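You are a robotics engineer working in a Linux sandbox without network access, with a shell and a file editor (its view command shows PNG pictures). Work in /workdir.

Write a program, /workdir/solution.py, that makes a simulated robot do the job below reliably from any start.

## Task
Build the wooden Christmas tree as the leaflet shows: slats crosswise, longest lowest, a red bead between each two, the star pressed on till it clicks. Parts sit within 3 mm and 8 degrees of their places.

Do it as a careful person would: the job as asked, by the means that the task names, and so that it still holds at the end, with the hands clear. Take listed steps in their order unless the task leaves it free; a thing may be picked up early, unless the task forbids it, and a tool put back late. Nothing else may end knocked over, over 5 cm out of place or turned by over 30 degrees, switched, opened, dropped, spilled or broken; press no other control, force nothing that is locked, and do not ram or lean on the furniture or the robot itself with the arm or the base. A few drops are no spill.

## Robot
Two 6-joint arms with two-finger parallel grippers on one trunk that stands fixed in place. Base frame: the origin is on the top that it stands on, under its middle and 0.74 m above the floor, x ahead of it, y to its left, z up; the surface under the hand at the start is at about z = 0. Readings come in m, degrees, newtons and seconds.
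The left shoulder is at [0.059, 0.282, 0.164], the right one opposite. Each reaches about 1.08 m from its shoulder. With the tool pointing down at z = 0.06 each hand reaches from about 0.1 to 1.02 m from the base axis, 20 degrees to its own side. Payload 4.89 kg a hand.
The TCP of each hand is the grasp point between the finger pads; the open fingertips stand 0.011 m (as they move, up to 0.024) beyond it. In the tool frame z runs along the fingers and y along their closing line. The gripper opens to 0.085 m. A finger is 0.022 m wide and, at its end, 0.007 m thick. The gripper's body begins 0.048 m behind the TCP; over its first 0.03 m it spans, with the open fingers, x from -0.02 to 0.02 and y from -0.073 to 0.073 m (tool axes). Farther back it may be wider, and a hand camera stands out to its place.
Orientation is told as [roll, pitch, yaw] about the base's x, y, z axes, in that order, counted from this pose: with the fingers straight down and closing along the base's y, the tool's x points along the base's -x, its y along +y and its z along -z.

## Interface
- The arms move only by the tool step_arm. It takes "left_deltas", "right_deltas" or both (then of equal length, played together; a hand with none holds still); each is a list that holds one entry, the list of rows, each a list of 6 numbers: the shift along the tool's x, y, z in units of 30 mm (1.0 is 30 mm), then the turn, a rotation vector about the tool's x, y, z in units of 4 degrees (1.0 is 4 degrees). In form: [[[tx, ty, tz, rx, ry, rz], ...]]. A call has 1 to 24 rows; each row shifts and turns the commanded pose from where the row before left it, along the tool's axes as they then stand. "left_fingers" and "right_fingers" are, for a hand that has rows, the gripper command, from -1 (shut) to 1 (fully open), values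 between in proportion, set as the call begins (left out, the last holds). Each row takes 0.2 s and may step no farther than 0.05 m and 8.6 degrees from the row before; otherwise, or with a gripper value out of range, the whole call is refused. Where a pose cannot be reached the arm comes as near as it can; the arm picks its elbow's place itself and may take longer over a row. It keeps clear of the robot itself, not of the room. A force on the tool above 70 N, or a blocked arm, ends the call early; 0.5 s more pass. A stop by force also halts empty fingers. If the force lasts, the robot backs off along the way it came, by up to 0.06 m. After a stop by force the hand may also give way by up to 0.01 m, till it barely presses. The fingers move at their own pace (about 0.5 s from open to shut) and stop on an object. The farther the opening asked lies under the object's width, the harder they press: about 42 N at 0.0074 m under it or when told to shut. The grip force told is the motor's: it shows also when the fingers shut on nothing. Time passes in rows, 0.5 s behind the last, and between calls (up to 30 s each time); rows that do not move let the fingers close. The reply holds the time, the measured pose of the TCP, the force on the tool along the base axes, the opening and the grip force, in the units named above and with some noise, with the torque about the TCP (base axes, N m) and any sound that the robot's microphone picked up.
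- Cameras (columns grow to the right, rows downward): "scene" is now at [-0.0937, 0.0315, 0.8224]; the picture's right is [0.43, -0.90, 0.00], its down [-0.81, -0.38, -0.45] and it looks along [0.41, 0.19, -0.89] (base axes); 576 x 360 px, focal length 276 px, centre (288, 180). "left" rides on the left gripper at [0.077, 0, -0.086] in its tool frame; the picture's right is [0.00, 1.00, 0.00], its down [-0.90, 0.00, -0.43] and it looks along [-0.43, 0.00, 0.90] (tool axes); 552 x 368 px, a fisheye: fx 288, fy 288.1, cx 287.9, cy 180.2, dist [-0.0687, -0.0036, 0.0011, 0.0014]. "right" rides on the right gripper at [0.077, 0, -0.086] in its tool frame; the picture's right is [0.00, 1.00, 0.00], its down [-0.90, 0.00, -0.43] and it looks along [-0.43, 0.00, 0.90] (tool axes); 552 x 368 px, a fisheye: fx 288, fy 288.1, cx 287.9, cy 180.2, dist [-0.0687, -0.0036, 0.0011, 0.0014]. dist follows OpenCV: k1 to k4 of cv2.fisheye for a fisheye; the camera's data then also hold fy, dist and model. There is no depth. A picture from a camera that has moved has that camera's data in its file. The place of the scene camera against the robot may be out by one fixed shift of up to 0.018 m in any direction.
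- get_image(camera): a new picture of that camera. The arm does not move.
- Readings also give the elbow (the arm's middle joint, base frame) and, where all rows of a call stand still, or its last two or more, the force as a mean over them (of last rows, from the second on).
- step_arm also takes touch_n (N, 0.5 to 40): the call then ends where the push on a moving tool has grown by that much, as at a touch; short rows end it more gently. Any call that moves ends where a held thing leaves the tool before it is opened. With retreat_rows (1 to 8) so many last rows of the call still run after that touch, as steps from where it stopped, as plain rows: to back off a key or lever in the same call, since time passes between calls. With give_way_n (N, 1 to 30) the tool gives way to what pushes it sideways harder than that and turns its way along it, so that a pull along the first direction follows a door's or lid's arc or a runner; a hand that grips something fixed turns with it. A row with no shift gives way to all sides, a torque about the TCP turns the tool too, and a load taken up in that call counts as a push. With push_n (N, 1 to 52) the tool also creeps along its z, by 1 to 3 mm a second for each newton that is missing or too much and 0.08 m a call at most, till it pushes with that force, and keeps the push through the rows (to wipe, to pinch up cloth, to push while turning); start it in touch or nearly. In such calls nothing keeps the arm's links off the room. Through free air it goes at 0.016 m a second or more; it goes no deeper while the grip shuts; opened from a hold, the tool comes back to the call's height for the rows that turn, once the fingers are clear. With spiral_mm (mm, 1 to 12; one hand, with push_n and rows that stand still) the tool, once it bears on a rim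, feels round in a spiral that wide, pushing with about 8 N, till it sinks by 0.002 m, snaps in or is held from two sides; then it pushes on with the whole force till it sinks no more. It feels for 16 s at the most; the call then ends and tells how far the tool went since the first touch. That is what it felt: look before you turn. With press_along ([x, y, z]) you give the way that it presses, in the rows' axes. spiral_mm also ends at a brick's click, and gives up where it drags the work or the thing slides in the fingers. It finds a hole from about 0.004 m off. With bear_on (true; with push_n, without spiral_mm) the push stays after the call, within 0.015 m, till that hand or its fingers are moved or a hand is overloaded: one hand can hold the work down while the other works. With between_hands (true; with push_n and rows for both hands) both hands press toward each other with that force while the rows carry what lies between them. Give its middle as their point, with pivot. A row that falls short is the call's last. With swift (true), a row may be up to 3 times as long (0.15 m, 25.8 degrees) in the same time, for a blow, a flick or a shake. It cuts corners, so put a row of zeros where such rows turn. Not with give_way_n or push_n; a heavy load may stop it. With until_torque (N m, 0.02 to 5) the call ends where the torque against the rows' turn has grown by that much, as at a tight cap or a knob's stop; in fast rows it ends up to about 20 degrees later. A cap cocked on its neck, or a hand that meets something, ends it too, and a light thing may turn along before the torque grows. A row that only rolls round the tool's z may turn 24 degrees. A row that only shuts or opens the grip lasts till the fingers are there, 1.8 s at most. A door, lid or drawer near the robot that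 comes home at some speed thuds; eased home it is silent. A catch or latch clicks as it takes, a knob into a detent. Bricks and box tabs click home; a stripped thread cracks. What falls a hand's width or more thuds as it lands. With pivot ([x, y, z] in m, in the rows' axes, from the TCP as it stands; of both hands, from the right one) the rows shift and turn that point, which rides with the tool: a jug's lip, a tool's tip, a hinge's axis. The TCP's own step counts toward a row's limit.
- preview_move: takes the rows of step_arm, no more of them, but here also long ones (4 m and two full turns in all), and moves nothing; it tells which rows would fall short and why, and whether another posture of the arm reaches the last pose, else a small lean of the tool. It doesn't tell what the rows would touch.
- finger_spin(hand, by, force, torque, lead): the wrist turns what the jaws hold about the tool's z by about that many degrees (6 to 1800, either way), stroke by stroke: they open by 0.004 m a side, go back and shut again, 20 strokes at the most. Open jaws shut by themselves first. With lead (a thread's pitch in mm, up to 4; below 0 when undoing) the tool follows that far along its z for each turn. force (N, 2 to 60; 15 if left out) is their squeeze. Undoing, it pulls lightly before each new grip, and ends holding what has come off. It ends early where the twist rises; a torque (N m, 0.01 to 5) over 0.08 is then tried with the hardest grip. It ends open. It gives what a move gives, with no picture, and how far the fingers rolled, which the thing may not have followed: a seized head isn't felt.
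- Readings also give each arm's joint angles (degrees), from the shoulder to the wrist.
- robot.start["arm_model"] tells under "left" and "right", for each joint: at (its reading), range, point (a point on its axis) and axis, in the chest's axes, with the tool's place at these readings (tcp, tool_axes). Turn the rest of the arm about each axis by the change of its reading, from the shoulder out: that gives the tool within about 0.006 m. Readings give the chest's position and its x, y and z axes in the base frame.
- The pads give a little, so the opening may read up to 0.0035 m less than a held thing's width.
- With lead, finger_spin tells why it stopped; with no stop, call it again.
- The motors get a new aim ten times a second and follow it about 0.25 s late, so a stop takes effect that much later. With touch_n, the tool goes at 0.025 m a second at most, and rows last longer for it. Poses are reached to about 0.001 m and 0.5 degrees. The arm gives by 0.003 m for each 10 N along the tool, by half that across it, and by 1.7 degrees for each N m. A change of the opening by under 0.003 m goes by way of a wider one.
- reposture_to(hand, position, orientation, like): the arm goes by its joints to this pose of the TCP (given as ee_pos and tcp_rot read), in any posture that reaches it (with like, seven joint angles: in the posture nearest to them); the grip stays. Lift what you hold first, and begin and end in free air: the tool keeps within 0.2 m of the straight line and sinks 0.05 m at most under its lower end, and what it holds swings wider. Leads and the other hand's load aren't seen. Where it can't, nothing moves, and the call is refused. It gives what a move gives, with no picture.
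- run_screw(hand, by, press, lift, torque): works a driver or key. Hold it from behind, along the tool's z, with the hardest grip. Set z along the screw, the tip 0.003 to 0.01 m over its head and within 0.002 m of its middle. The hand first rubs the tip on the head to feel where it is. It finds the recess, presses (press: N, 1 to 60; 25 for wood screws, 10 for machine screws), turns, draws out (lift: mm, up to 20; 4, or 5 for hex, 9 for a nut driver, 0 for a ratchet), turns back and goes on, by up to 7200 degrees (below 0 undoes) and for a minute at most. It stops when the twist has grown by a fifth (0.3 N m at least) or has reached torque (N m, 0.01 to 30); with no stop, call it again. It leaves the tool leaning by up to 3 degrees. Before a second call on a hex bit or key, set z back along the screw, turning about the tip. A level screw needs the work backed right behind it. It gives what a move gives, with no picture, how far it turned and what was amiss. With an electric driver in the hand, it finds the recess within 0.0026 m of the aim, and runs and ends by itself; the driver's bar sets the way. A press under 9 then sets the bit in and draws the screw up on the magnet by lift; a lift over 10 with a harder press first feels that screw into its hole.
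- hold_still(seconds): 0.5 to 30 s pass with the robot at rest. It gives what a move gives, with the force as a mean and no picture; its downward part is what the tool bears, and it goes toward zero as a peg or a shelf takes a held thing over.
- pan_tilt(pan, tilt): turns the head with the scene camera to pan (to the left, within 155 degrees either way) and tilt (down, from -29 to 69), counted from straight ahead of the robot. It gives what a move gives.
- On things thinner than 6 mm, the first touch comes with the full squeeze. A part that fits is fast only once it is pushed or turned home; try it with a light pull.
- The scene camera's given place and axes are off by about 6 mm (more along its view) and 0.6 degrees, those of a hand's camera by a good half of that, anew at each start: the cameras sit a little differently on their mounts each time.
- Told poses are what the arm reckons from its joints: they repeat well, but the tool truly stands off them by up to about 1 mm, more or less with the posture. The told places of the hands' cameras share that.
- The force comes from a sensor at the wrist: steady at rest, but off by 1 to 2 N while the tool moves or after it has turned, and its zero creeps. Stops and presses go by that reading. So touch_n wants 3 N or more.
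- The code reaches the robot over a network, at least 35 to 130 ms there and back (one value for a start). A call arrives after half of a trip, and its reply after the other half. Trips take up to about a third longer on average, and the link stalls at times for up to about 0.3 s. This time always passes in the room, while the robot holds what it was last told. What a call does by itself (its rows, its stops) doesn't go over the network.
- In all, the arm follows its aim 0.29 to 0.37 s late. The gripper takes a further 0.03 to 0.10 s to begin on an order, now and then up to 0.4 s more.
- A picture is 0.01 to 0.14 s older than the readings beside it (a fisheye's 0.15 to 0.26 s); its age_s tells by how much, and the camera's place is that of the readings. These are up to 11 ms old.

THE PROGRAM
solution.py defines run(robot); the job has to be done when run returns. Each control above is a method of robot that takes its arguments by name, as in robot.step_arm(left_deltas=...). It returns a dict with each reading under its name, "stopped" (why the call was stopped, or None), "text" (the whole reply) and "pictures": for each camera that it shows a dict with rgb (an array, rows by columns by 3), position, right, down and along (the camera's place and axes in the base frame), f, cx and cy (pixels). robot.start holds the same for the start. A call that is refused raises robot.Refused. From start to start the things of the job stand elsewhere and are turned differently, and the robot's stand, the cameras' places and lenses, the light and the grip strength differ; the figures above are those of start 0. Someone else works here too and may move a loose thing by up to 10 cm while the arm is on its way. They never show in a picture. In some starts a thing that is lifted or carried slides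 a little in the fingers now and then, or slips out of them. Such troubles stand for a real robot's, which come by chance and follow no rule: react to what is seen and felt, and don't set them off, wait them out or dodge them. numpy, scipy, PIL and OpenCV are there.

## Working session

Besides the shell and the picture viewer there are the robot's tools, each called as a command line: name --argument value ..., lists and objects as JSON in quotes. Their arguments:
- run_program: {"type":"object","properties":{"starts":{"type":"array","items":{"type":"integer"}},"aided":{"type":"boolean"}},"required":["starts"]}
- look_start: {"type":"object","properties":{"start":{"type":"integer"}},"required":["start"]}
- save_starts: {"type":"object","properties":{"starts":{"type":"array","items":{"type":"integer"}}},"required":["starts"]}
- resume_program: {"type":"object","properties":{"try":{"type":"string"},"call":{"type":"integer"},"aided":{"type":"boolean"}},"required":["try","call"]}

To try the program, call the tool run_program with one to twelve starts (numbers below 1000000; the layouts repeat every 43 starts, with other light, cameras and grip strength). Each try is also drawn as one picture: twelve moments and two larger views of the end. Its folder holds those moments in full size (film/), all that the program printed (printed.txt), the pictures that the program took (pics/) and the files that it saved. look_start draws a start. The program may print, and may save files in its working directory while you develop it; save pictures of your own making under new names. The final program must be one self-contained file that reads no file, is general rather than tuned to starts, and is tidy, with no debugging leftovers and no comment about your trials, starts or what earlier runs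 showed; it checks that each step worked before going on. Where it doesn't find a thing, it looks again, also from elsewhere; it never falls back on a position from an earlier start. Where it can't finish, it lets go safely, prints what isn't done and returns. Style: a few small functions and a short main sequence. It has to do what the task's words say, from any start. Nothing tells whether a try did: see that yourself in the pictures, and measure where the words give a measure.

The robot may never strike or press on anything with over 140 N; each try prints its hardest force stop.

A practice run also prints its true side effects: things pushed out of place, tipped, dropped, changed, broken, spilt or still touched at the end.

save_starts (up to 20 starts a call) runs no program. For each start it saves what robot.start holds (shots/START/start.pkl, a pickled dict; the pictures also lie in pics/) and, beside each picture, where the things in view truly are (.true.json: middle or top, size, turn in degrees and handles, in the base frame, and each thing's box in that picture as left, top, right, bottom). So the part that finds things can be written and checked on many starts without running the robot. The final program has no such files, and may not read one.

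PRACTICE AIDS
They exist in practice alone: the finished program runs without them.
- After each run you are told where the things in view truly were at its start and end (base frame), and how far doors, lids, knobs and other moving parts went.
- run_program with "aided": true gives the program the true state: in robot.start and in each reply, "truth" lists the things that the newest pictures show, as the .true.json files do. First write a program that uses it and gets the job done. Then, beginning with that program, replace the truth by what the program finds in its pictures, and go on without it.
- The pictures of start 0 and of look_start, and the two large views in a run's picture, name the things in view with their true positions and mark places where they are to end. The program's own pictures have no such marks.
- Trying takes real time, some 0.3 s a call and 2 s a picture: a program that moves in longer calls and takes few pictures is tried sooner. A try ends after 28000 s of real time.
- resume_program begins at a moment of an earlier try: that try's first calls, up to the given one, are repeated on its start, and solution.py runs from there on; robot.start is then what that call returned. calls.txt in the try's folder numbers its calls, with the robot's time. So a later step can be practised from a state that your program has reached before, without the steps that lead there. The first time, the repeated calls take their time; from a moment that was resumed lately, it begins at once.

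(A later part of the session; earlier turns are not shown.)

```bash
cd /workdir && cat src/c_vision.py src/d_reach.py
```

```text
# ---------------------------------------------------------------- seeing

def ramp(value, low, high):
    return np.clip((value - low) / (high - low), 0, 1)


def likeness(colour, rgb):
    """How much pixels look like a colour, from 0 to 1. The bare table is (1, 1, 1)."""
    r, g, b = np.moveaxis(rgb + 0.03, -1, 0)
    if colour == "green":
        return ramp(g / np.maximum(r, b), 1.06, 1.26)
    if colour == "red":
        return ramp(r / g, 1.1, 1.24) * ramp(r * b / g ** 2, 1.07, 1.21)
    if colour == "gold":
        return ramp(g / b, 1.14, 1.38) * ramp(g / b + r, 2.1, 2.4) * ramp(r / g, 0.8, 0.9) * ramp(r / g, 2.0, 1.7)
    if colour == "post":
        return ramp(r / b, 1.35, 1.6) * ramp(r / g, 1.75, 1.5) * ramp(r / g, 1.1, 1.2) * ramp(g / b, 2.2, 1.8)
    if colour == "log":
        return ramp(r / b, 1.08, 1.18) * ramp(r / g, 1.22, 1.14) * ramp(g, 0.35, 0.6)
    return ramp(g, 0.95, 0.45)


class View:
    """One picture of a hand camera; near has the shapes and poses of what rides along in front of it."""

    def __init__(self, picture, camera, near, white):
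        self.camera, self.near, self.distortion = camera, near, picture["dist"]
        self.focal, self.centre = np.array([picture["f"], picture["fy"]]), np.array([picture["cx"], picture["cy"]]) - 0.5
        self.rgb = (cv2.GaussianBlur(picture["rgb"].astype(np.float32), (0, 0), 0.6) / white).astype(np.float32)
        self.lit = cv2.erode(np.uint8(self.off_axis(np.stack(np.indices(self.rgb.shape[:2])[::-1], -1)) < 0.93),
                             np.ones((5, 5)), borderValue=0)

    def off_axis(self, pixels):
        return np.linalg.norm(self.centred(pixels), axis=-1)

    def centred(self, pixels):
        return (pixels - self.centre) / self.focal

    def bend(self, angle):
        return 1 + sum(k * angle ** (2 * n + 2) for n, k in enumerate(self.distortion))

    def project(self, points):
        local = apply(inverse(self.camera), points)
        angle = np.arctan2(np.linalg.norm(local[..., :2], axis=-1), local[..., 2])[..., None]
        flat = unit(local[..., :2]) * angle * self.bend(np.minimum(angle, 1.5))
        return flat * self.focal + self.centre

    def rays(self, pixels):
        radius = angle = self.off_axis(pixels)[..., None]
        for _ in range(5):
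            angle = radius / self.bend(angle)
        return np.concatenate([unit(self.centred(pixels)) * np.sin(angle), np.cos(angle)], -1) @ self.camera[:3, :3].T

    def on_level(self, pixels, z):
        rays, origin = self.rays(pixels), self.camera[:3, 3]
        return origin + rays * ((z - origin[2]) / np.minimum(rays[..., 2], -1e-3))[..., None]

    def sample(self, image, pixels):
        pixels = np.float32(pixels)
        return cv2.remap(image, pixels[..., 0], pixels[..., 1], cv2.INTER_LINEAR)

    def shows(self, pixels):
        return self.sample(self.lit, pixels[None])[0] > 0 if len(pixels) else np.zeros(0, bool)

    def cover(self, scene):
        """For each pixel, how high the things reach that fill it; 0 where there is none."""
        heights = np.zeros(self.lit.shape, np.float32)
        pieces = [apply(pose, solid.marks()[0]) for shape, pose in scene for solid in shape]
        for points in sorted(pieces, key=lambda points: points[:, 2].max()):
            cv2.fillConvexPoly(heights, cv2.convexHull(np.int32(self.project(points) * 8)), points[:, 2].max(), shift=3)
        return cv2.dilate(heights, np.ones((5, 5)))

    def votes(self, colour, points, around):
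        """For each point up to 1 if it shows in the colour, down to -1 if in another, and 0 if known things hide it."""
        alike = [([solid for solid in shape if solid.colour == colour], pose) for shape, pose in around]
        votes = (2 * cv2.dilate(likeness(colour, self.rgb), np.ones((3, 3))) - 1) * self.lit
        votes[self.cover(self.near + alike) > 0] = 0
        pixels = self.project(points)
        return self.sample(np.float32(votes), pixels) * (self.sample(self.cover(around), pixels) < points[..., 2])

    def first_hit(self, rays, scene):
        """For each ray, the colour that it meets first and the number of that thing in the scene."""
        nearest, owner = np.full(len(rays), np.inf), np.full(len(rays), -1)
        colour = np.full(len(rays), "", "U5")
        for number, (shape, pose) in enumerate(scene):
            origin, local = apply(inverse(pose), self.camera[:3, 3]), rays @ pose[:3, :3]
            for solid in shape:
                distance = solid.distance_along(origin, local)
                closer = distance < nearest
                nearest[closer], colour[closer], owner[closer] = distance[closer], solid.colour, number
        return colour, owner

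    def outline(self, shape, pose, colour, around):
        """The shape's edge points that should show as a border of the colour, and their outward normals."""
        marks = [solid.marks() for solid in shape if solid.colour == colour]
        points, tangents = (np.vstack(column) for column in zip(*marks))
        keep = self.shows(self.project(apply(pose, points)))
        points, tangents = points[keep], tangents[keep]
        place = apply(pose, points)
        sight = place - self.camera[:3, 3]
        aside = 2e-5 * unit(np.cross(sight, tangents @ pose[:3, :3].T))
        scene = [(shape, pose), *self.near, *around]
        (left, left_of), (right, right_of) = (self.first_hit(unit(sight + k * aside), scene) for k in (1, -1))
        on_left = (left == colour) & (left_of == 0) & (right != colour)
        on_right = (right == colour) & (right_of == 0) & (left != colour)
        keep = (on_left | on_right) & ~np.isin(np.where(on_left, right, left), ("hand", "pad"))
        along = unit(self.project(place + 1e-4 * tangents @ pose[:3, :3].T) - self.project(place))
        normals = along[:, ::-1] * (1, -1)
        outward = self.project(place + aside * np.where(on_left, -1, 1)[:, None]) - self.project(place)
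        return points[keep], (normals * np.sign((normals * outward).sum(1))[:, None])[keep]

    def border(self, pixels, normals, colour, reach):
        """How far along each normal the colour really ends, in pixels; NaN where it is not seen to."""
        if not len(pixels):
            return np.zeros(0)
        steps = np.arange(-reach - 2.5, reach + 2.75, 0.5)
        probes = pixels[:, None] + steps[:, None] * normals[:, None]
        strip = self.sample(self.rgb, probes)
        like = likeness(colour, strip)
        slope = np.linalg.norm(strip[:, 2:] - strip[:, :-2], axis=-1)[:, 3:-3]
        drop = (like[:, :-8] - like[:, 8:]) * (self.sample(self.lit, probes)[:, 4:-4] > 0)
        before, here, after = slope[:, :-2], slope[:, 1:-1], slope[:, 2:]
        steps, drop = steps[5:-5], drop[:, 1:-1]
        score = (here >= before) * (here > after) * (drop > 0.25) * drop * np.sqrt(here) / (1 + 2 * (steps / reach) ** 2)
        best = np.arange(len(pixels)), score.argmax(1)
        between_steps = 0.25 * (after - before)[best] / np.maximum((2 * here - before - after)[best], 1e-6)
        return np.where(score[best] > 0.04, steps[best[1]] + between_steps, np.nan)


def fit(shape, colours, pose, views, leeway, around=(), reaches=(12, 6, 3, 2), judge=np.min):
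    """Moves a shape till its outline lies on the borders in the pictures.

    Leeway is how far it is likely to be off, along and about its own axes. Gives the pose and
    the share of the outline that was found, for the axis on which that is least.
    """
    leeway, colours = np.array(leeway, float), sorted({solid.colour for solid in shape} & set(colours))
    nudges = np.diag(leeway)[leeway > 0]
    state = np.zeros(len(nudges))

    def places(marks, trial):
        at = pose @ twist(trial @ nudges)
        return np.concatenate([dot(view.project(apply(at, points)), normals)[:, 0] for view, _, points, normals in marks])

    for reach in reaches:
        now = pose @ twist(state @ nudges)
        marks = [(view, colour, *view.outline(shape, now, colour, around)) for view in views for colour in colours]
        expected = places(marks, state)
        seen = expected + np.concatenate([view.border(view.project(apply(now, points)), normals, colour, reach)
                                          for view, colour, points, normals in marks])
        if np.isfinite(seen).sum() < 8:
            return now, 0.0
        slopes = np.array([places(marks, state + step) - expected for step in 1e-3 * np.eye(len(state))]) * 1e3
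        for _ in range(5):
            miss = np.nan_to_num(places(marks, state) - seen, nan=1e6)
            weighted = slopes * 0.2 / (1 + (miss / (0.3 * reach)) ** 2)
            state -= np.linalg.solve(weighted @ slopes.T + np.eye(len(state)), weighted @ miss + state)
    found = np.abs(slopes) @ (1 / (1 + (miss / 1.5) ** 2)) / (np.abs(slopes).sum(1) + 1e-9)
    return pose @ twist(state @ nudges), judge(found)


# ---------------------------------------------------------------- the room that an arm takes

UPPER_ARM, FOREARM, WRIST_LINK, SIDESTEP, HAND_LENGTH = 0.425, 0.392, 0.1, 0.134, 0.242
JOINT_RANGES = np.array([(-165, 165), (-90, 108), (12, 158), (-60, 268), (20, 160), (-169, 169)])
ARM_MARGIN, SELF_MARGIN = 0.008, 0.02
CROSSING_HEIGHTS = (0.32, 0.42)

Block = collections.namedtuple("Block", "pose half rounding", defaults=[0.0])
Block.__doc__ = "An obstacle: a box with these half sizes, grown sideways by rounding."


def shoulder_of(side):
    return np.array([0.06, 0.42 * side, 0.164])


def to_polar(side, pose):
    """The arm's bearing, the wrist's reach and height, and the tool's angles against that bearing."""
    x, y, z = pose[:3, 3] - HAND_LENGTH * pose[:3, 2] - shoulder_of(side)
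    reach = np.sqrt(max(x * x + y * y - SIDESTEP ** 2, 0))
    bearing = np.degrees(np.arctan2(y, x) + side * np.arctan2(SIDESTEP, reach))
    angles = Rotation.from_matrix((frame(yaw=-bearing) @ pose @ DOWN)[:3, :3]).as_euler("ZYX", degrees=True)
    return np.r_[bearing, reach, z, angles]


def from_polar(side, polar):
    wrist = frame(shoulder_of(side), polar[0]) @ frame((polar[1], -side * SIDESTEP, polar[2]), *polar[3:])
    return wrist @ DOWN @ frame(HAND_LENGTH * UP)


def swing(side, first, second):
    """Poses on the way round the shoulder from first (left out) to second."""
    start, end = to_polar(side, first), to_polar(side, second)
    change = np.abs(end - start)
    length = np.hypot(change[1], change[2]) + np.radians(change[0] * (max(start[1], end[1]) + 0.1))
    length += np.radians(HAND_LENGTH * (change[4] + change[5] + 0.6 * change[3]))
    count = int(max(length / 0.035, (change[0] + change[3:].sum()) / 8)) + 1
    return [from_polar(side, polar) for polar in np.linspace(start, end, count + 1)[1:]]


def arm_links(side, poses):
    """For each pose the joint angles (NaN out of reach), and the links as (end, end, radius)."""
    base, tool_x, tool_z = shoulder_of(side) + 0 * poses[:, :3, 3], poses[:, :3, 0], poses[:, :3, 2]
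    wrist = poses[:, :3, 3] - HAND_LENGTH * tool_z
    x, y = (wrist - base).T[:2, :, None]
    with np.errstate(invalid="ignore"):
        bearing = np.arctan2(y, x) + side * np.arcsin(SIDESTEP / np.hypot(x, y))
        ahead = np.hstack([np.cos(bearing), np.sin(bearing), 0 * bearing])
        across = side * np.cross(ahead, UP)
        link = side * unit(np.cross(across, tool_z))
        knee = wrist - WRIST_LINK * link
        out, up = dot(knee - base, ahead), dot(knee - base, UP)
        bend = np.arccos((out ** 2 + up ** 2 - UPPER_ARM ** 2 - FOREARM ** 2) / (2 * UPPER_ARM * FOREARM))
    lean = np.arctan2(out, up) - np.arctan2(FOREARM * np.sin(bend), UPPER_ARM + FOREARM * np.cos(bend))
    nod = (lean + bend - np.arctan2(dot(link, ahead), dot(link, UP)) + 0.92 * np.pi) % (2 * np.pi) - 0.42 * np.pi
    roll = np.arctan2(side * dot(np.cross(link, tool_x), tool_z), -dot(link, tool_x))
    joints = np.degrees(np.hstack([-side * bearing, lean, bend, nod, np.arccos(dot(across, tool_z)), roll]))
    elbow = base + UPPER_ARM * (np.sin(lean) * ahead + np.cos(lean) * UP)
    return joints, [(base - 0.1 * UP, base + 0.02 * UP, 0.06),
                    (base + 0.038 * across, base + 0.158 * across, 0.06),
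                    (base + 0.138 * across, elbow + 0.138 * across, 0.05),
                    (elbow + 0.027 * across, elbow + 0.147 * across, 0.055),
                    (elbow + 0.007 * across, knee - 0.127 * across + 0.05 * unit(knee - elbow), 0.04),
                    (knee - 0.147 * across, knee - 0.007 * across, 0.04),
                    (knee - 0.025 * link, wrist + 0.01 * link, 0.04),
                    (wrist - 0.02 * tool_z, wrist + 0.127 * tool_z, 0.04)]


def balls_along(first, second, radius, count):
    """Balls (x, y, z, radius) in a row."""
    centres = np.linspace(first, second, count, axis=-2)
    return np.concatenate([centres, np.full((*centres.shape[:-1], 1), radius)], -1)


@functools.lru_cache(None)
def hand_balls(gap):
    """Balls that fill the gripper with its plug and camera, in the tool frame."""
    tip, half = finger_reach(gap), gap / 2
    rows = [((0, -0.05, -0.075), (0, 0.05, -0.075), 0.024, 5),
            ((0.083, 0, -0.095), (0.04, 0, -0.12), 0.021, 4)]
    rows += [((-0.045, y, -0.087), (-0.045, y, -0.11), 0.014, 3) for y in (-0.007, 0.007)]
    rows += [((x, -0.036, -0.055), (x, 0.036, -0.055), 0.012, 7) for x in (-0.011, 0.011)]
    for side in (-1, 1):
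        rows.append(((0, side * (half + 0.013), -0.022), (0, side * 0.05, -0.075), 0.019, 4))
        rows += [((x, side * (half + 0.006), tip - 0.006), (x, side * (half + 0.008), -0.012), 0.007, 4)
                 for x in (-0.005, 0.005)]
    return np.vstack([balls_along(*row) for row in rows])


def placed(balls, poses):
    centres = balls[:, :3] @ np.swapaxes(poses[..., :3, :3], -1, -2) + poses[..., None, :3, 3]
    return np.concatenate([centres, balls[:, 3:] + 0 * centres[..., :1]], -1)


def link_balls(links):
    counts = (4, 4, 12, 4, 15, 5, 5, 6)
    return [balls_along(first, second, radius + ARM_MARGIN, count) for (first, second, radius), count in zip(links, counts)]


def gap_to_blocks(balls, blocks):
    """For each row of balls, the least gap to the blocks."""
    nearest = np.full(len(balls), np.inf)
    for block in blocks:
        x, y, z = np.moveaxis(np.maximum(np.abs((balls[..., :3] - block.pose[:3, 3]) @ block.pose[:3, :3])
                                         - block.half, 0), -1, 0)
        distance = np.sqrt(np.maximum(np.sqrt(x * x + y * y) - block.rounding, 0) ** 2 + z * z)
        nearest = np.minimum(nearest, (distance - balls[..., 3]).min(1))
    return nearest


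def over_table(balls):
    """For each row of balls, the least gap to the table. The small ones, of fingertips and parts, may touch it."""
    return (balls[..., 2] - balls[..., 3] + np.where(balls[..., 3] < 0.01, 0.015, 0)).min(1)


def gap_between(first, second):
    """For each row, the least gap between the first balls and the second."""
    centres, others = first[..., :3], np.swapaxes(second[..., :3], 1, 2)
    squares = dot(centres, centres) + (others ** 2).sum(1, keepdims=True) - 2 * centres @ others
    return (np.sqrt(np.abs(squares)) - first[..., 3:] - second[:, None, :, 3]).min((1, 2), initial=np.inf)


class Space:
    """Tells where one arm can go, with a finger gap and a load (balls in the tool frame)."""

    def __init__(self, side, blocks, other_arm, gap, load=np.zeros((0, 4))):
        self.side, self.blocks, self.load = side, blocks, load
        self.hand = hand_balls(round(gap, 3))
        other_arm = other_arm[None]
        self.other = np.hstack(link_balls(arm_links(-side, other_arm)[1]) + [placed(hand_balls(WIDEST_GAP), other_arm)])

    def room_at(self, poses):
        """The room left at each pose; below zero where the arm cannot be."""
        poses, room = np.array(poses), np.full(len(poses), -1.0)
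        joints, links = arm_links(self.side, poses)
        able = np.all((joints > JOINT_RANGES[:, 0]) & (joints < JOINT_RANGES[:, 1]), axis=1)
        if able.any():
            links = [balls[able] for balls in link_balls(links)]
            hand, load = placed(self.hand, poses[able]), placed(self.load, poses[able])
            inner, moving = np.hstack(links[:3]), np.hstack(links[1:] + [hand, load])
            room[able] = np.min([gap_to_blocks(moving, self.blocks), over_table(moving),
                                 gap_between(moving, self.other) - SELF_MARGIN, gap_between(load, inner),
                                 gap_between(np.hstack([links[-1], hand]), inner) - SELF_MARGIN], axis=0)
        return room

    def clearance(self, poses):
        return self.room_at(poses).min()

    def route(self, start, goal):
        """Poses from start to goal that keep clear of everything, or None."""
        if self.clearance([goal]) < 0:
            return None
        needed = min(0.006, self.clearance([start, goal]) - 0.001)
        direct = swing(self.side, start, goal)
        if self.clearance(direct) > (needed if apart(start, goal) < 0.06 else 0.025):
            return direct
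        for height in CROSSING_HEIGHTS:
            for rise, fall in itertools.product(self.climbs(start, height, needed), self.climbs(goal, height, needed)):
                across = swing(self.side, rise[-1], fall[-1])
                if self.clearance(across) > needed:
                    return rise[1:] + rise[-1:] + across + fall[::-1]
        return None

    def climbs(self, pose, height, needed):
        """The clear ways from a pose up to a height: straight up, or going outward or inward too."""
        polar = to_polar(self.side, raised(pose, max(height - pose[2, 3], 0)))
        reaches = sorted({max(polar[1], least) for least in (0, 0.28, 0.38, 0.5)}) + [max(polar[1] - 0.12, 0.2)]
        tops = [from_polar(self.side, np.r_[polar[0], reach, polar[2:]]) for reach in reaches]
        ways = [[pose] + swing(self.side, pose, top) for top in tops]
        return [way for way in ways if self.clearance(way) > needed]
```

```bash
cd /workdir && cat src/e_plan.py src/f_arm.py
```

```text
# ---------------------------------------------------------------- the parts, the room and the choice of grips

Kind = collections.namedtuple("Kind", "name shape colour half turns")
Kind.__doc__ = "A sort of part, with its half sizes and the turns that leave it looking the same."
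SLATS = [Kind(name + " slat", slat_shape(length), "green", (length / 2, SLAT_WIDTH / 2, SLAT_HEIGHT / 2),
              [frame(yaw=yaw, roll=roll) for roll in (0, 180) for yaw in (0, 180)])
         for name, length in zip(("longest", "long", "middle", "short", "shortest"), SLAT_LENGTHS)]
BEAD = Kind("bead", bead_shape(), "red", (BEAD_WIDTH / 2, BEAD_WIDTH / 2, BEAD_HEIGHT / 2),
            [frame(yaw=yaw, roll=roll) for roll in (0, 180) for yaw in range(0, 360, 15)])
STAR = Kind("star", star_shape(), "gold", (0.0323, 0.014, STAR_HEIGHT / 2), [frame(), frame(yaw=180)])
STEPS = [kind for slat in SLATS for kind in (slat, BEAD)][:-1] + [STAR]
STAND = stand_shape()
POST_HEAD = STAND[-3:]
LEAFLET = [Solid("white", corners((-LEAFLET_WIDTH / 2, LEAFLET_WIDTH / 2), (0, LEAFLET_LENGTH), (-0.003, 0)))]

WALL = Block(frame((1.235, 0, 0)), (0.5, 2, 2))
WALL_DECORATION = Block(frame((0.81, -0.44, 0.66)), (0.2, 0.34, 0.26))
HEAD_POLE = Block(frame(), (0, 0, 1), 0.055)
APPROACH, HOVER, SIDE_LOOKS, SHUT = 0.11, 0.022, (0.05, 0.08, 0.11), 0.002

Grip = collections.namedtuple("Grip", "pose opening cost")
Plan = collections.namedtuple("Plan", "side part grip ready spot", defaults=[None])
Plan.__doc__ = "How to take a part, or drag it under shut fingers. It goes to its seat, or else to a spot on the table."


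class Part:
    def __init__(self, kind, pose):
        self.kind, self.pose = kind, pose

    def body(self):
        return self.kind.shape, self.pose

    def upright(self):
        return abs(self.pose[2, 2]) > 0.75

    def block(self):
        if self.kind is BEAD:
            return Block(self.pose, (0, 0, BEAD_HEIGHT / 2), BEAD_WIDTH / 2)
        return Block(self.pose, self.kind.half)

    def balls(self):
        """Balls that fill the part, in its own frame."""
        x, y, z = np.array(self.kind.half) - 0.007
        rows = [balls_along((-x, at, up), (x, at, up), 0.007, int(x / 0.008) + 2)
                for at in (-y, y) for up in np.linspace(-z, z, int(z / 0.008) + 2) if z > 0 or up > 0]
        return np.vstack(rows)

    def points(self):
        return apply(self.pose, np.vstack([solid.marks()[0] for solid in self.kind.shape]))

    def rest(self):
        """Its pose, lying as it does, over the origin of the table."""
        return shifted(self.pose, -np.r_[self.pose[:2, 3], self.points()[:, 2].min()])


def seat_height(step):
    if STEPS[step] is STAR:
        return POST_TOP + STAR_HEIGHT / 2
    return COLLAR_TOP + sum(2 * kind.half[2] for kind in STEPS[:step]) + STEPS[step].half[2]


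class Room:
    """What is known of the table. The stand's x axis lies along the longest slat once that is on."""

    def __init__(self):
        self.stand = self.leaflet = None
        self.loose, self.done, self.tried = [], 0, []

    def seat(self, step, turn=0):
        return self.stand @ frame(seat_height(step) * UP, turn + (90 if step % 4 == 2 else 0))

    def seats(self, step):
        """All poses in which the part of this step sits right."""
        return [self.seat(step, quarter) @ turn for quarter in ((0,) if step else (0, 90)) for turn in STEPS[step].turns]

    def tree(self):
        return [Part(STEPS[step], self.seat(step)) for step in range(self.done)]

    def tree_shape(self):
        """The stand and what is built on it, in the stand's frame."""
        return STAND + [solid for part in self.tree() for solid in moved(part.kind.shape, inverse(self.stand) @ part.pose)]

    def add(self, seat):
        """Notes that the part of the present step is on the tree."""
        if self.done == 0:
            self.stand = frame(self.stand[:3, 3], yaw_of(seat))
        self.done, self.tried = self.done + 1, []

    def take_stock(self, parts):
        """Keeps as many of each kind as are still to be put on."""
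        wanted, self.loose = [kind.name for kind in STEPS[self.done:]], []
        for part in parts:
            if part.kind.name in wanted:
                wanted.remove(part.kind.name)
                self.loose.append(part)

    def tries_at(self, pose):
        """How often the hand has gone to about this grip in the present step."""
        return sum(np.all(np.abs(pose - other)[:3] < (0.3, 0.3, 0.3, 0.02)) for other in self.tried)

    def lay(self, part):
        """Adds a loose part whose height is known but roughly, resting on what is under it."""
        rises = np.linspace(-0.012, 0.012, 49)
        points = np.pad(part.points() + rises[:, None, None] * UP, ((0, 0), (0, 0), (0, 1)))
        clear = np.minimum(points[..., 2].min(1), gap_to_blocks(points, self.blocks())) > 0
        self.loose.append(Part(part.kind, raised(part.pose, rises[clear.argmax()])) if clear.argmax() else part)

    def missing(self):
        """The kinds of which fewer lie about than are still to be put on."""
        wanted = STEPS[self.done:]
        for part in self.loose:
            wanted.remove(part.kind)
        return wanted

    def fixtures(self):
        """The shapes and poses of the stand, the tree and the leaflet, as far as they are known."""
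        bodies = [(STAND, self.stand), (LEAFLET, self.leaflet)] + [part.body() for part in self.tree()]
        return [(shape, pose) for shape, pose in bodies if pose is not None]

    def stand_blocks(self):
        if self.stand is None:
            return []
        return [Block(self.stand, (0, 0, LOG_TOP), LOG_RADIUS + 0.004), Block(self.stand, (0, 0, COLLAR_TOP), 0.014),
                Block(self.stand, (POST_HALF, POST_HALF, POST_TOP)), Block(self.stand, (0, 0, PEG_TOP), 0.003)]

    def blocks(self, without=None):
        blocks = [WALL, WALL_DECORATION, HEAD_POLE] + self.stand_blocks()
        if self.leaflet is not None:
            blocks.append(Block(self.leaflet @ frame((0, 0.15, -0.082)), (LEAFLET_WIDTH / 2 + 0.015, 0.165, 0.087)))
        return blocks + [part.block() for part in self.tree() + self.loose if part is not without]


def low_grip(tilt, back, width):
    """The tool pose that leans towards the origin from so far off, with the pads ending just over it."""
    lean = np.radians(tilt)
    height = 0.002 + finger_reach(width) * np.cos(lean) + 0.011 * abs(np.sin(lean))
    return tool_pose((-np.copysign(back, tilt), 0, height), 0, tilt)


def seating_grips(part):
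    """Grips in which a part can go on the post. Leaning and holding it off its middle lets the post pass the hand."""
    kind, width = part.kind, 2 * part.kind.half[1]
    if kind is STAR:
        ways = [Grip(tool_pose(0.046 * UP, 0, tilt), 0.034, max(2 * tilt, -5 * tilt)) for tilt in range(-60, 61, 15)]
    elif kind is BEAD:
        ways = [Grip(low_grip(tilt, 0.011, width), width + 0.011, tilt if tilt > 0 else 40 - tilt)
                for tilt in (20, 30, 40, 55, -30, -45, -60, -72, -84)]
    else:
        ways = [Grip(low_grip(tilt, back, width), width + 0.011, abs(tilt - 20) * 1.5 + 1000 * back)
                for back in (*np.arange(0.01, kind.half[0] - 0.03, 0.012), kind.half[0] - 0.022)
                for tilt in (0, 10, 20, 30, 40, 46, -15, -30, -45, -55)]
    beds = [part.pose @ turn @ frame(-kind.half[2] * UP) for turn in kind.turns]
    grips = [way._replace(pose=bed @ way.pose) for bed in beds for way in ways]
    return [grip for grip in grips if grip.pose[2, 2] < 0 and abs(grip.pose[2, 1]) < 0.2]


def righting_grips(part):
    """Grips for a fallen bead or star, which a quarter turn about the closing line then stands up."""
    if part.kind in SLATS or abs(part.pose[2, 2]) > 0.3 or (part.kind is STAR and abs(part.pose[2, 0]) > 0.2):
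        return []
    up, back, width = (0.0165, 0.005, 2 * STAR.half[0]) if part.kind is STAR else (0, 0.0155, BEAD_WIDTH)
    bed = frame((*apply(part.pose, up * UP)[:2], part.points()[:, 2].min()), yaw_of(part.pose @ frame(pitch=-90)))
    return [Grip(bed @ frame(yaw=yaw) @ low_grip(tilt, back, width), width + 0.015, 0)
            for yaw in (0, 180) for tilt in (-55, -46, -38, 36, 45)]


def sure_grips(part):
    return seating_grips(part) + righting_grips(part)


def tools_over(part, level, tilts):
    """Tool poses from all sides at places along a part; level picks their height from the heights of the part there."""
    points, span = part.points(), part.kind.half[0] - 0.03 if part.kind in SLATS else 0
    for spot in apply(part.pose, np.linspace((-span, 0, 0), (span, 0, 0), 4 if span else 1)):
        spot[2] = level(points[np.linalg.norm(points - spot, axis=1) < 0.035, 2])
        for heading, tilt in itertools.product(range(0, 360, 15), tilts):
            yield frame(spot, heading) @ low_grip(tilt, min(abs(tilt) / 5000, 0.013), 0.035)


def rough_grips(part):
    """Grips that merely catch the part, however it lies."""
    points, ways = part.points(), []
    for pose in tools_over(part, np.min, (0, 25, 45, -25, -45, -55, -72, -84)):
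        x, y, z = apply(inverse(pose), points).T
        caught = y[(np.abs(x) < 0.013) & (z < finger_reach(0.035))]
        if len(caught) and np.ptp(caught) < (0.046 if part.kind in SLATS else 0.072):
            opening = round(np.ptp(caught) + 0.012, 2)
            ways.append(Grip(aside(pose, (caught.min() + caught.max()) / 2), opening, 2000 * opening))
    return ways


def pressing_grips(part):
    """Poses in which the shut fingers bear on top of the part."""
    return [Grip(pose, SHUT, 60 * (1 + pose[2, 2])) for pose in tools_over(part, np.max, (0, 25, 45, -25, -45))]


def awkwardness(side, pose):
    """A cost for a wrist turned far round, or an arm folded or stretched."""
    bearing, reach, height, heading = to_polar(side, pose)[:4]
    return 0.3 * abs(heading) + 400 * max(0.25 - reach, reach - 0.75, 0)


def lifted_to(tool, step, height):
    """From the tool's pose at a seat, the one that holds the part's underside at this height."""
    return raised(tool, height - seat_height(step) + STEPS[step].half[2])


def hovering(tool, step):
    return lifted_to(tool, step, PEG_TOP + HOVER)


def aside(pose, by):
    return pose @ frame((0, by, 0))


def folded(side, bearing):
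    return from_polar(side, (bearing, 0.2, 0.73, 0, -60, 0))


def parking(room, side):
    """A pose high out of the way, with the shoulder turned clear of the tree."""
    tree = [Block(room.stand, (0, 0, 0.3), 0.11)]
    for bearing in range(0, 70, 10):
        pose = folded(side, -side * bearing)
        if gap_to_blocks(np.hstack(link_balls(arm_links(side, pose[None])[1])), tree)[0] > 0.005:
            break
    return pose


class Handling:
    """Works out how one arm can handle one part while the other arm is parked."""

    def __init__(self, room, side, part, opening):
        self.room, self.side, self.part = room, side, part
        self.bare = Space(side, room.blocks(part), parking(room, -side), opening)

    def laden(self, hold):
        space = copy.copy(self.bare)
        space.load = placed(self.part.balls(), hold)
        return space

    def approach(self, grip, hold, margin):
        """The pose from which the hand goes straight to this grip and draws the part back, or None."""
        laden, back = self.laden(hold), grip @ frame(-0.08 * UP)
        at_first = min(laden.clearance([grip]) - 0.001, 0)
        for ready in (grip @ frame(-APPROACH * UP), raised(grip, APPROACH), raised(grip, 0.6 * APPROACH),
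                      raised(back, -0.02), raised(back, -0.035)):
            way = [grip] + line(grip, ready)
            if self.bare.clearance(way) > margin and laden.clearance(way) > at_first and laden.clearance([ready]) > 0:
                return ready
        return None

    def seat_from(self, start, hold, step, margin):
        """The seat that the hand can bring the part down to, or None."""
        seats, laden = self.room.seats(step), self.laden(hold)
        downs = [seat @ inverse(hold) for seat in seats]
        roomy = np.flatnonzero(self.bare.room_at(downs) > margin)
        for k in sorted(roomy, key=lambda k: awkwardness(self.side, downs[k])):
            over = hovering(downs[k], step)
            if (self.bare.clearance(line(downs[k], over, 0.03)) > margin
                    and laden.clearance([aside(over, side * SIDE_LOOKS[0]) for side in (-1, 1)]) > 0
                    and laden.route(start, over)):
                return seats[k]
        return None

    def landings(self, start, hold, spots, margin):
        """Those of the spots on which the hand can lay the part, each with the pose that it comes from."""
        downs = np.array(spots).reshape(-1, 4, 4) @ inverse(hold)
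        for k in np.flatnonzero(self.bare.room_at(downs) > margin)[:60]:
            over = self.approach(raised(downs[k], 0.004), hold, margin)
            if over is not None and self.laden(hold).route(start, over):
                yield spots[k], over


def picks(room, parts, grips_of, starts, margins):
    """Ways to take one of the parts, the roomy and easy ones first; starts has each side's tool pose."""
    options = []
    for part in parts:
        grips = sorted((grip for grip in grips_of(part) if room.tries_at(grip.pose) < 2), key=lambda grip: grip.opening)
        for opening, alike in itertools.groupby(grips, lambda grip: grip.opening):
            alike = list(alike)
            for handling in (Handling(room, side, part, opening) for side in starts):
                options += [(grip.cost + awkwardness(handling.side, grip.pose), free, handling, grip)
                            for grip, free in zip(alike, handling.bare.room_at([grip.pose for grip in alike]))
                            if free > min(margins)]
    for margin in margins:
        for _, free, handling, grip in sorted(options, key=lambda option: option[0]):
            if free > margin:
                yield handling, grip, inverse(grip.pose) @ handling.part.pose, margin


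def plan_seating(room, parts, step, starts, margins=(0.005, 0.0)):
    """How to bring one of the parts to the seat of this step in one go, or None."""
    for handling, grip, hold, margin in picks(room, parts, seating_grips, starts, margins):
        if handling.bare.room_at([seat @ inverse(hold) for seat in room.seats(step)]).max() > margin:
            ready = handling.approach(grip.pose, hold, margin)
            if ready is not None and handling.bare.route(starts[handling.side], ready):
                if handling.seat_from(ready, hold, step, margin) is not None:
                    return Plan(handling.side, handling.part, grip, ready)
    return None


def free_spots(room, part, rests, plenty):
    """Poses for a part on bare table. Those with plenty of room come first, and of them the nearest."""
    spots = np.array([frame((x, y, 0), yaw) @ rest for x in np.arange(0.28, 0.58, 0.07)
                      for y in np.arange(-0.35, 0.5, 0.07) for yaw in range(0, 360, 45) for rest in rests])
    gaps = gap_to_blocks(placed(part.balls(), spots), room.blocks(part))
    order = np.argsort(np.linalg.norm(spots[:, :3, 3] - part.pose[:3, 3], axis=1) - 10 * np.minimum(gaps, plenty))
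    return list(spots[order[gaps[order] > 0.025]])


def upright_rests(kind):
    return [frame(kind.half[2] * UP, roll=roll) for roll in ((0,) if kind is STAR else (0, 180))]


def lowest_rest(kind, hold):
    """The lowest that the hand can hold a part to the table, to let it settle from there."""
    tools = [tool_pose((0, 0, 0), 0, tilt) @ frame(roll=roll) for tilt in range(-50, 41, 5) for roll in (0, -45, 45)]
    rests = np.array([Part(kind, tool @ hold).rest() for tool in tools])
    hands = placed(hand_balls(2 * kind.half[1]), rests @ inverse(hold))
    return rests[np.argmin(rests[:, 2, 3] + (over_table(hands) < 0.007))]


def any_spots(room, part, hold):
    """Poses out in the open for a held part, upright ones first."""
    return [spot for rests in (upright_rests(part.kind), [lowest_rest(part.kind, hold)])
            for spot in free_spots(room, part, rests, 0.13)]


def reachable_picks(room, parts, grips_of, starts, margins):
    for handling, grip, hold, margin in itertools.islice(picks(room, parts, grips_of, starts, margins), 80):
        ready = handling.approach(grip.pose, hold, margin)
        if ready is not None and handling.bare.route(starts[handling.side], ready):
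            yield handling, hold, Plan(handling.side, handling.part, grip, ready)


def plan_relay(room, parts, step, starts):
    """How to set one of the parts upright where it can be seated from, or None."""
    parked = {side: parking(room, side) for side in starts}
    spots = {part: free_spots(room, part, upright_rests(part.kind), 0.04) for part in parts}
    for handling, hold, plan in reachable_picks(room, parts, sure_grips, starts, (0.005, 0.0)):
        for spot, _ in itertools.islice(handling.landings(plan.ready, hold, spots[plan.part], 0.006), 12):
            later, laid = copy.copy(room), Part(plan.part.kind, spot)
            later.loose = [laid if other is plan.part else other for other in room.loose]
            if plan_seating(later, [laid], step, parked, (0.005,)):
                return plan._replace(spot=spot)
            spots[plan.part] = [other for other in spots[plan.part] if other is not spot]
    return None


def plan_rescue(room, parts, starts):
    """How to get one of the parts out into the open by any grip, or None."""
    for handling, hold, plan in reachable_picks(room, parts, rough_grips, starts, (0.005, 0.0, -0.003)):
        for spot, _ in handling.landings(plan.ready, hold, any_spots(room, plan.part, hold), 0.006):
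            return plan._replace(spot=spot)
    return None


def plan_drag(room, parts, starts):
    """How to draw one of the parts clear of what hems it in, or None."""
    shifts = [apply(frame(yaw=yaw), (length, 0, 0)) for length in (0.04, 0.08) for yaw in range(0, 360, 30)]
    for handling, hold, plan in reachable_picks(room, parts, pressing_grips, starts, (0.004,)):
        balls, blocks, start = placed(plan.part.balls(), plan.part.pose), room.blocks(plan.part), plan.grip.pose
        gaps = [np.minimum(gap_to_blocks((balls + (*by, 0))[:, None], blocks), 0.08) for by in [0 * UP] + shifts]
        for gap, by in sorted(zip(gaps[1:], shifts), key=lambda option: -option[0].mean()):
            way = line(start, shifted(start, by)) + line(shifted(start, by), shifted(plan.ready, by))
            if gap.mean() > gaps[0].mean() + 0.01 and gap.min() > 0 and handling.bare.clearance(way) > 0.003:
                return plan._replace(spot=shifted(plan.part.pose, by))
    return None


def plan_move(room, starts):
    """The next thing to do for the present step, or None. A part that lies on the stand or the tree goes first."""
    parts = [part for part in room.loose if part.kind is STEPS[room.done]]
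    for choice in ([part for part in parts if part.points()[:, 2].min() > 0.01], parts):
        plan = (plan_seating(room, choice, room.done, starts) or plan_relay(room, choice, room.done, starts)
                or plan_rescue(room, choice, starts) or plan_drag(room, choice, starts))
        if plan:
            return plan
    return None


# ---------------------------------------------------------------- moving an arm

ROW_UNITS = np.array([0.03] * 3 + [4.0] * 3)
CAMERA_MOUNT = frame((0.0766, 0, -0.0866), pitch=-25.45) @ frame(yaw=90)


class Arm:
    """One arm with its gripper and hand camera. Load is the part that it holds, at hold in the tool frame."""

    def __init__(self, robot, side):
        self.robot, self.side = robot, side
        self.name = "left" if side > 0 else "right"
        self.mount = self.white = self.load = self.hold = self.opening = None
        self.heard = ""
        self.note(robot.start)
        self.aim = self.pose

    def note(self, reply):
        self.pose = frame(reply[self.name + "_ee_pos"], *reply[self.name + "_tcp_rot"][::-1]) @ DOWN
        self.gap = reply[self.name + "_finger_gap"]
        self.heard += str(reply.get("heard") or "")

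    def move(self, poses, opening=None, **options):
        """Goes through the poses; tells whether the hand came to the last one."""
        if opening is not None:
            self.opening = opening or self.opening
            options[self.name + "_fingers"] = 2 * opening / WIDEST_GAP - 1
        for first in range(0, len(poses), 24):
            leg = poses[first:first + 24]
            rows = [(between(*pair) / ROW_UNITS).tolist() for pair in zip([self.aim] + leg, leg)]
            try:
                reply = self.robot.step_arm(**{self.name + "_deltas": [rows]}, **options)
            except self.robot.Refused as refusal:
                raise Trouble(f"a move was refused ({refusal})")
            self.note(reply)
            arrived = not reply["stopped"] and near(leg[-1], self.pose, 0.012, 3)
            self.aim = leg[-1] @ twist(between(leg[-1], self.pose) / 2) if arrived else self.pose
            if self.load and (self.gap < 0.004 or "left the tool" in str(reply["stopped"])):
                name = self.load.kind.name
                self.set_fingers(self.opening)
                raise Trouble(f"the {name} slipped out of the fingers")
            if not arrived:
                return False
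        return True

    def slide(self, goal, step=0.015, **options):
        """Goes straight to a pose, in rows of this length."""
        return self.move(line(self.aim, goal, step), **options)

    def feel(self, goal, step, force):
        """Goes straight to a pose till it touches something; tells how far short it ended."""
        self.slide(goal, step, touch_n=force)
        return apart(self.pose, goal)

    def settle(self, goal):
        """Takes out what the hand still stands off a pose."""
        if apart(self.pose, goal) > 0.0007:
            self.move([shifted(self.aim, 0.7 * (goal - self.pose)[:3, 3])] * 2)

    def press(self, force, rows, by=(0, 0, 0), **options):
        """Pushes straight down, while going sideways by so much."""
        self.move([shifted(self.aim, step) for step in np.linspace((0, 0, 0), by, rows)],
                  push_n=force, press_along=(-self.aim[2, :3]).tolist(), **options)

    def set_fingers(self, opening):
        self.load = None
        self.move([self.aim] * 3, opening)

    def look(self):
        picture = self.robot.get_image(camera=self.name)["pictures"][self.name]
        if self.mount is None:
            self.calibrate(picture)
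        return View(picture, self.pose @ self.mount, [(hand_shape(round(self.gap, 4)), self.pose)], self.white)

    def calibrate(self, picture):
        """Takes white from the table, and the camera's true place on the hand from its view of the open pads."""
        self.white = np.median(picture["rgb"][30:220, 120:440].reshape(-1, 3), axis=0)
        views = [View(each, np.eye(4), [], self.white) for each in (picture, self.robot.start["pictures"][self.name])]
        hand = moved(hand_shape(round(self.gap, 4)), inverse(CAMERA_MOUNT))
        error, found = fit(hand, ["pad"], np.eye(4), views, [0.002] * 3 + [0.3] * 3, reaches=(20, 10, 5, 3, 2))
        self.mount = CAMERA_MOUNT @ inverse(error) if found > 0.3 else CAMERA_MOUNT
```

```bash
cd /workdir && cat src/g_find.py
```

```text
# ---------------------------------------------------------------- finding the things

CELL = 0.003
TABLE = np.stack(np.meshgrid(np.arange(-0.06, 0.74, CELL), np.arange(-0.66, 0.86, CELL), indexing="ij"), -1)


def overhead(views, colour, z, around=(), table=TABLE):
    """A map of the level at height z, or one for each of several, with the mean vote of the views that see each spot."""
    points = np.vstack([np.dstack([table, np.full(table.shape[:2], level)]) for level in np.ravel(z)])
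    votes = np.array([view.votes(colour, points, around) for view in views])
    return np.float32(votes.sum(0) / np.maximum((votes != 0).sum(0), 1)).reshape(*np.shape(z), *table.shape[:2])


def stencil(solids, pose):
    """The cells that the solids cover, seen from above."""
    corners_of = [apply(pose, solid.corners)[:, 1::-1] / CELL for solid in solids]
    middle = int(np.abs(np.vstack(corners_of)).max()) + 1
    cells = np.zeros((8 * middle + 4, 8 * middle + 4), np.float32)
    for points in corners_of:
        cv2.fillConvexPoly(cells, cv2.convexHull(np.int32(4 * (points + middle) + 2)), 1)
    return cv2.resize(cells, None, fx=0.25, fy=0.25, interpolation=cv2.INTER_AREA)


def agreement(votes, cells):
    """For each spot of a map, the mean vote under a stencil laid there."""
    return cv2.filter2D(votes, -1, cells / cells.sum(), borderType=cv2.BORDER_CONSTANT)


def peak(scores):
    return np.unravel_index(scores.argmax(), scores.shape)


def find_stand(views, room):
    """The pose of the stand with what is built on it, or None."""
    shape, yaws = room.tree_shape(), range(0, 180 if room.done else 90, 15)
    post = cv2.blur(overhead(views, "post", (0.19, 0.2, 0.21)).mean(0), (3, 3))
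    tops = [(solid, overhead(views, solid.colour, solid.corners[:, 2].max()))
            for solid in shape if solid.colour in ("log", "green")]
    scores = np.array([post + sum(agreement(votes, stencil([solid], frame(yaw=yaw))) for solid, votes in tops)
                       for yaw in yaws])
    turn, *cell = peak(scores)
    pose = frame((*TABLE[tuple(cell)], 0), yaws[turn])
    pose, found = fit(shape, ["log", "post", "green"], pose, views, (0.005, 0.005, 0, 0, 0, 10), reaches=(6, 3, 2))
    if not room.done:
        fits = [fit(shape, ["post"], pose @ frame(yaw=yaw), views, (0.002, 0.002, 0, 0, 0, 10), reaches=(4, 2, 2))
                for yaw in yaws]
        pose, found = max(fits, key=lambda result: result[1])
    return pose if found > 0.4 else None


def landmarks(views):
    """Points in space at which sight lines to the same mark in two pictures meet."""
    sift, points = cv2.SIFT_create(contrastThreshold=0.02), [np.zeros((0, 3))]
    marks = [sift.detectAndCompute(np.uint8(np.clip(170 * view.rgb.mean(2), 0, 255)),
                                   view.lit * (view.cover(view.near) == 0)) for view in views]
    for (first, (spots, looks)), (second, (other_spots, other_looks)) in itertools.combinations(zip(views, marks), 2):
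        if looks is None or other_looks is None:
            continue
        pairs = cv2.BFMatcher(crossCheck=True).match(looks, other_looks)
        one = first.rays(np.array([spots[pair.queryIdx].pt for pair in pairs]))
        two = second.rays(np.array([other_spots[pair.trainIdx].pt for pair in pairs]))
        base, across = second.camera[:3, 3] - first.camera[:3, 3], np.cross(one, two)
        depth = dot(np.cross(base, two), across) / (dot(across, across) + 1e-9)
        meet = (np.abs(unit(across) @ base) < 0.004) & (depth[:, 0] > 0.1)
        points.append((first.camera[:3, 3] + depth * one)[meet])
    return np.vstack(points)


def find_leaflet(views):
    """The leaning board, from the marks printed on it; the origin is the middle of its lower edge."""
    points = landmarks(views)
    points = points[(points[:, 2] > 0.02) & (points[:, 2] < 0.28) & (np.abs(points[:, 0] - 0.5) < 0.25)]
    best, sheet = None, []
    for yaw in range(-135, -45):
        lean = frame(yaw=yaw, roll=90 - LEAFLET_LEAN)
        depth = points @ lean[:3, 2]
        near = np.abs(depth - depth[:, None]) < 0.004
        if len(points) and near.sum(1).max() > len(sheet):
            best, sheet = lean, points[near[near.sum(1).argmax()]] @ lean[:3, :3]
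    if len(sheet) < 15:
        return None
    middle, depth = np.percentile(sheet[:, 0], 96) - 0.175, np.median(sheet[:, 2])
    return best @ frame((middle, -depth * best[2, 2] / best[2, 1], depth))


def rests(kind, fallen):
    """The poses in which a part may stand on the table, or lie fallen, at every turn that looks different."""
    if not fallen:
        return [frame(kind.half[2] * UP, yaw) for yaw in range(0, 1 if kind is BEAD else 180, 5)]
    if kind is BEAD:
        return [frame(BEAD_WIDTH / 2 * UP, yaw, roll=90) for yaw in range(0, 180, 15)]
    return [frame(0.011 * UP, yaw, roll=96) for yaw in range(0, 360, 12)] if kind is STAR else []


def spotted(views, guesses, around):
    """Lays each guess on every spot of the table, and gives the parts that explain the most of their colour."""
    levels = {z: overhead(views, guesses[0].kind.colour, z, around) for z in {guess.pose[2, 3] for guess in guesses}}
    gain, choice = np.zeros(TABLE.shape[:2]), np.zeros(TABLE.shape[:2], int)
    for number, guess in enumerate(guesses):
        cells = stencil([solid for solid in guess.kind.shape if solid.colour == guess.kind.colour], guess.pose)
        score = agreement(levels[guess.pose[2, 3]], cells) * cells.sum()
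        better = score > np.maximum(gain, 0.35 * cells.sum())
        gain[better], choice[better] = score[better], number
    while gain.max() > 0:
        guess = guesses[choice[peak(gain)]]
        part = Part(guess.kind, shifted(guess.pose, (*TABLE[peak(gain)], 0)))
        spots = np.dstack([TABLE, 0 * TABLE + (part.pose[2, 3], 0.012)]).reshape(-1, 1, 4)
        gain[gap_to_blocks(spots, [part.block()]).reshape(gain.shape) < 0] = 0
        yield part


def fit_lying(part, views, around, reaches, rise=0.0, lean=0.0, judge=np.min):
    """Fits a loose part that may have slid and turned, and be higher or lean by about so much."""
    level = frame(part.pose[:3, 3])
    lying = inverse(level) @ part.pose
    turn = 0 if part.kind is BEAD and part.upright() else 10
    pose, found = fit(moved(part.kind.shape, lying), [part.kind.colour], level, views,
                      (0.01, 0.01, rise, lean, lean, turn), around, reaches, judge)
    return Part(part.kind, pose @ lying), found


def fit_held(kind, hold, tool, view):
    """Fits a part between the pads; it may have slid and turned in their plane. Gives its pose in the tool frame."""
    best, most = hold, 0.0
    for swivel in (0, -14, 14, -28, 28):
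        guess = frame(0.01 * UP, pitch=swivel) @ frame(-0.01 * UP) @ hold
        middle = frame(guess[:3, 3])
        turned = inverse(middle) @ guess
        pose, found = fit(moved(kind.shape, turned), [kind.colour], tool @ middle, [view],
                          (0.004, 0.0004, 0.004, 0.3, 5, 0.3), reaches=(24, 12, 6, 3, 2))
        if found - 0.15 * bool(swivel) > most:
            best, most = inverse(tool) @ pose @ turned, found - 0.15 * bool(swivel)
        if most > 0.7:
            break
    return best, most


def find_parts(views, around, colours=("green", "red", "gold")):
    """The loose parts on the table, the plainest first."""
    fits, parts = [], []
    for colour, fallen in itertools.product(colours, (False, True)):
        guesses = [Part(kind, rest) for kind in (*SLATS, BEAD, STAR) if kind.colour == colour for rest in rests(kind, fallen)]
        fits += [fit_lying(part, views, around, (6, 3, 2)) for part in spotted(views, guesses, around)]
    for part, found in sorted(fits, key=lambda result: -result[1]):
        if found > 0.33 and gap_to_blocks(np.array([[[*part.pose[:3, 3], 0.005]]]), [p.block() for p in parts]) > 0:
            parts.append(part)
    return parts


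def lies_on_table(part, views, around):
    """Tells whether the views bear out that a part is as low as it was taken to be."""
    seen, found = fit_lying(part, views, around, (8, 6, 3, 2), 0.012, 12, np.mean)
    return found > 0.5 and (seen.points() - part.points())[:, 2].max() < 0.013


def spotted_in_space(votes, kind, turns):
    """Tries a part at all places and heights in each turn, and gives the three that fill the most of its colour."""
    cell, rim = 2 * CELL, 25
    votes = np.pad(votes, rim, constant_values=-1)
    places = np.argwhere(ndimage.uniform_filter(votes, 3) > 0.2)
    if len(places) and turns:
        places, strides = places[::len(places) // 1500 + 1], np.array(votes.strides) // votes.itemsize
        body = np.vstack([0.8 * solid.marks()[0] for solid in kind.shape if solid.colour == kind.colour])
        off_hole = frame((-0.35 * kind.half[0], 0, 0))
        poses = [frame(-turn[:3, 3]) @ turn @ off_hole for turn in turns]
        offsets = [np.int64(np.rint(apply(pose, body[::len(body) // 60 + 1]) / cell)) @ strides for pose in poses]
        scores = np.array([votes.take(np.add.outer(places @ strides, each), mode="clip").mean(1) for each in offsets])
        for best in np.argsort(-scores.max(1))[:3]:
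            if scores[best].max() > 0.15:
                at = (places[scores[best].argmax()] - rim) * cell + (*TABLE[0, 0], cell / 2)
                yield Part(kind, shifted(poses[best], at))


def find_stray(views, kind, around):
    """A part of this kind that may rest on or against something else, or None. Level poses are favoured."""
    votes = overhead(views, kind.colour, np.arange(0.5, 44) * 2 * CELL, around, TABLE[::2, ::2]).transpose(1, 2, 0).copy()
    families = [(rests(kind, fallen), 0) for fallen in (False, True)]
    families += [([frame(yaw=yaw, pitch=pitch, roll=roll) for yaw in range(0, 360, 10) for pitch in range(-84, 90, 12)], 12)
                 for roll in range(0, 360, 30)]
    best, most = None, 0.4
    for turns, lean in families:
        for guess in spotted_in_space(votes, kind, turns):
            part, found = fit_lying(guess, views, around, (12, 6, 3, 2), 0.012, lean, np.mean)
            found -= 0.05 * bool(lean)
            if found > most:
                best, most = part, found
    return best


def find_strays(views, room):
    """Those of the missing parts that are to be seen anywhere, the lowest first."""
    strays = []
    for kind in room.missing():
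        strays += filter(None, [find_stray(views, kind, room.fixtures() + [part.body() for part in room.loose + strays])])
    return sorted(strays, key=lambda part: part.pose[2, 3])
```

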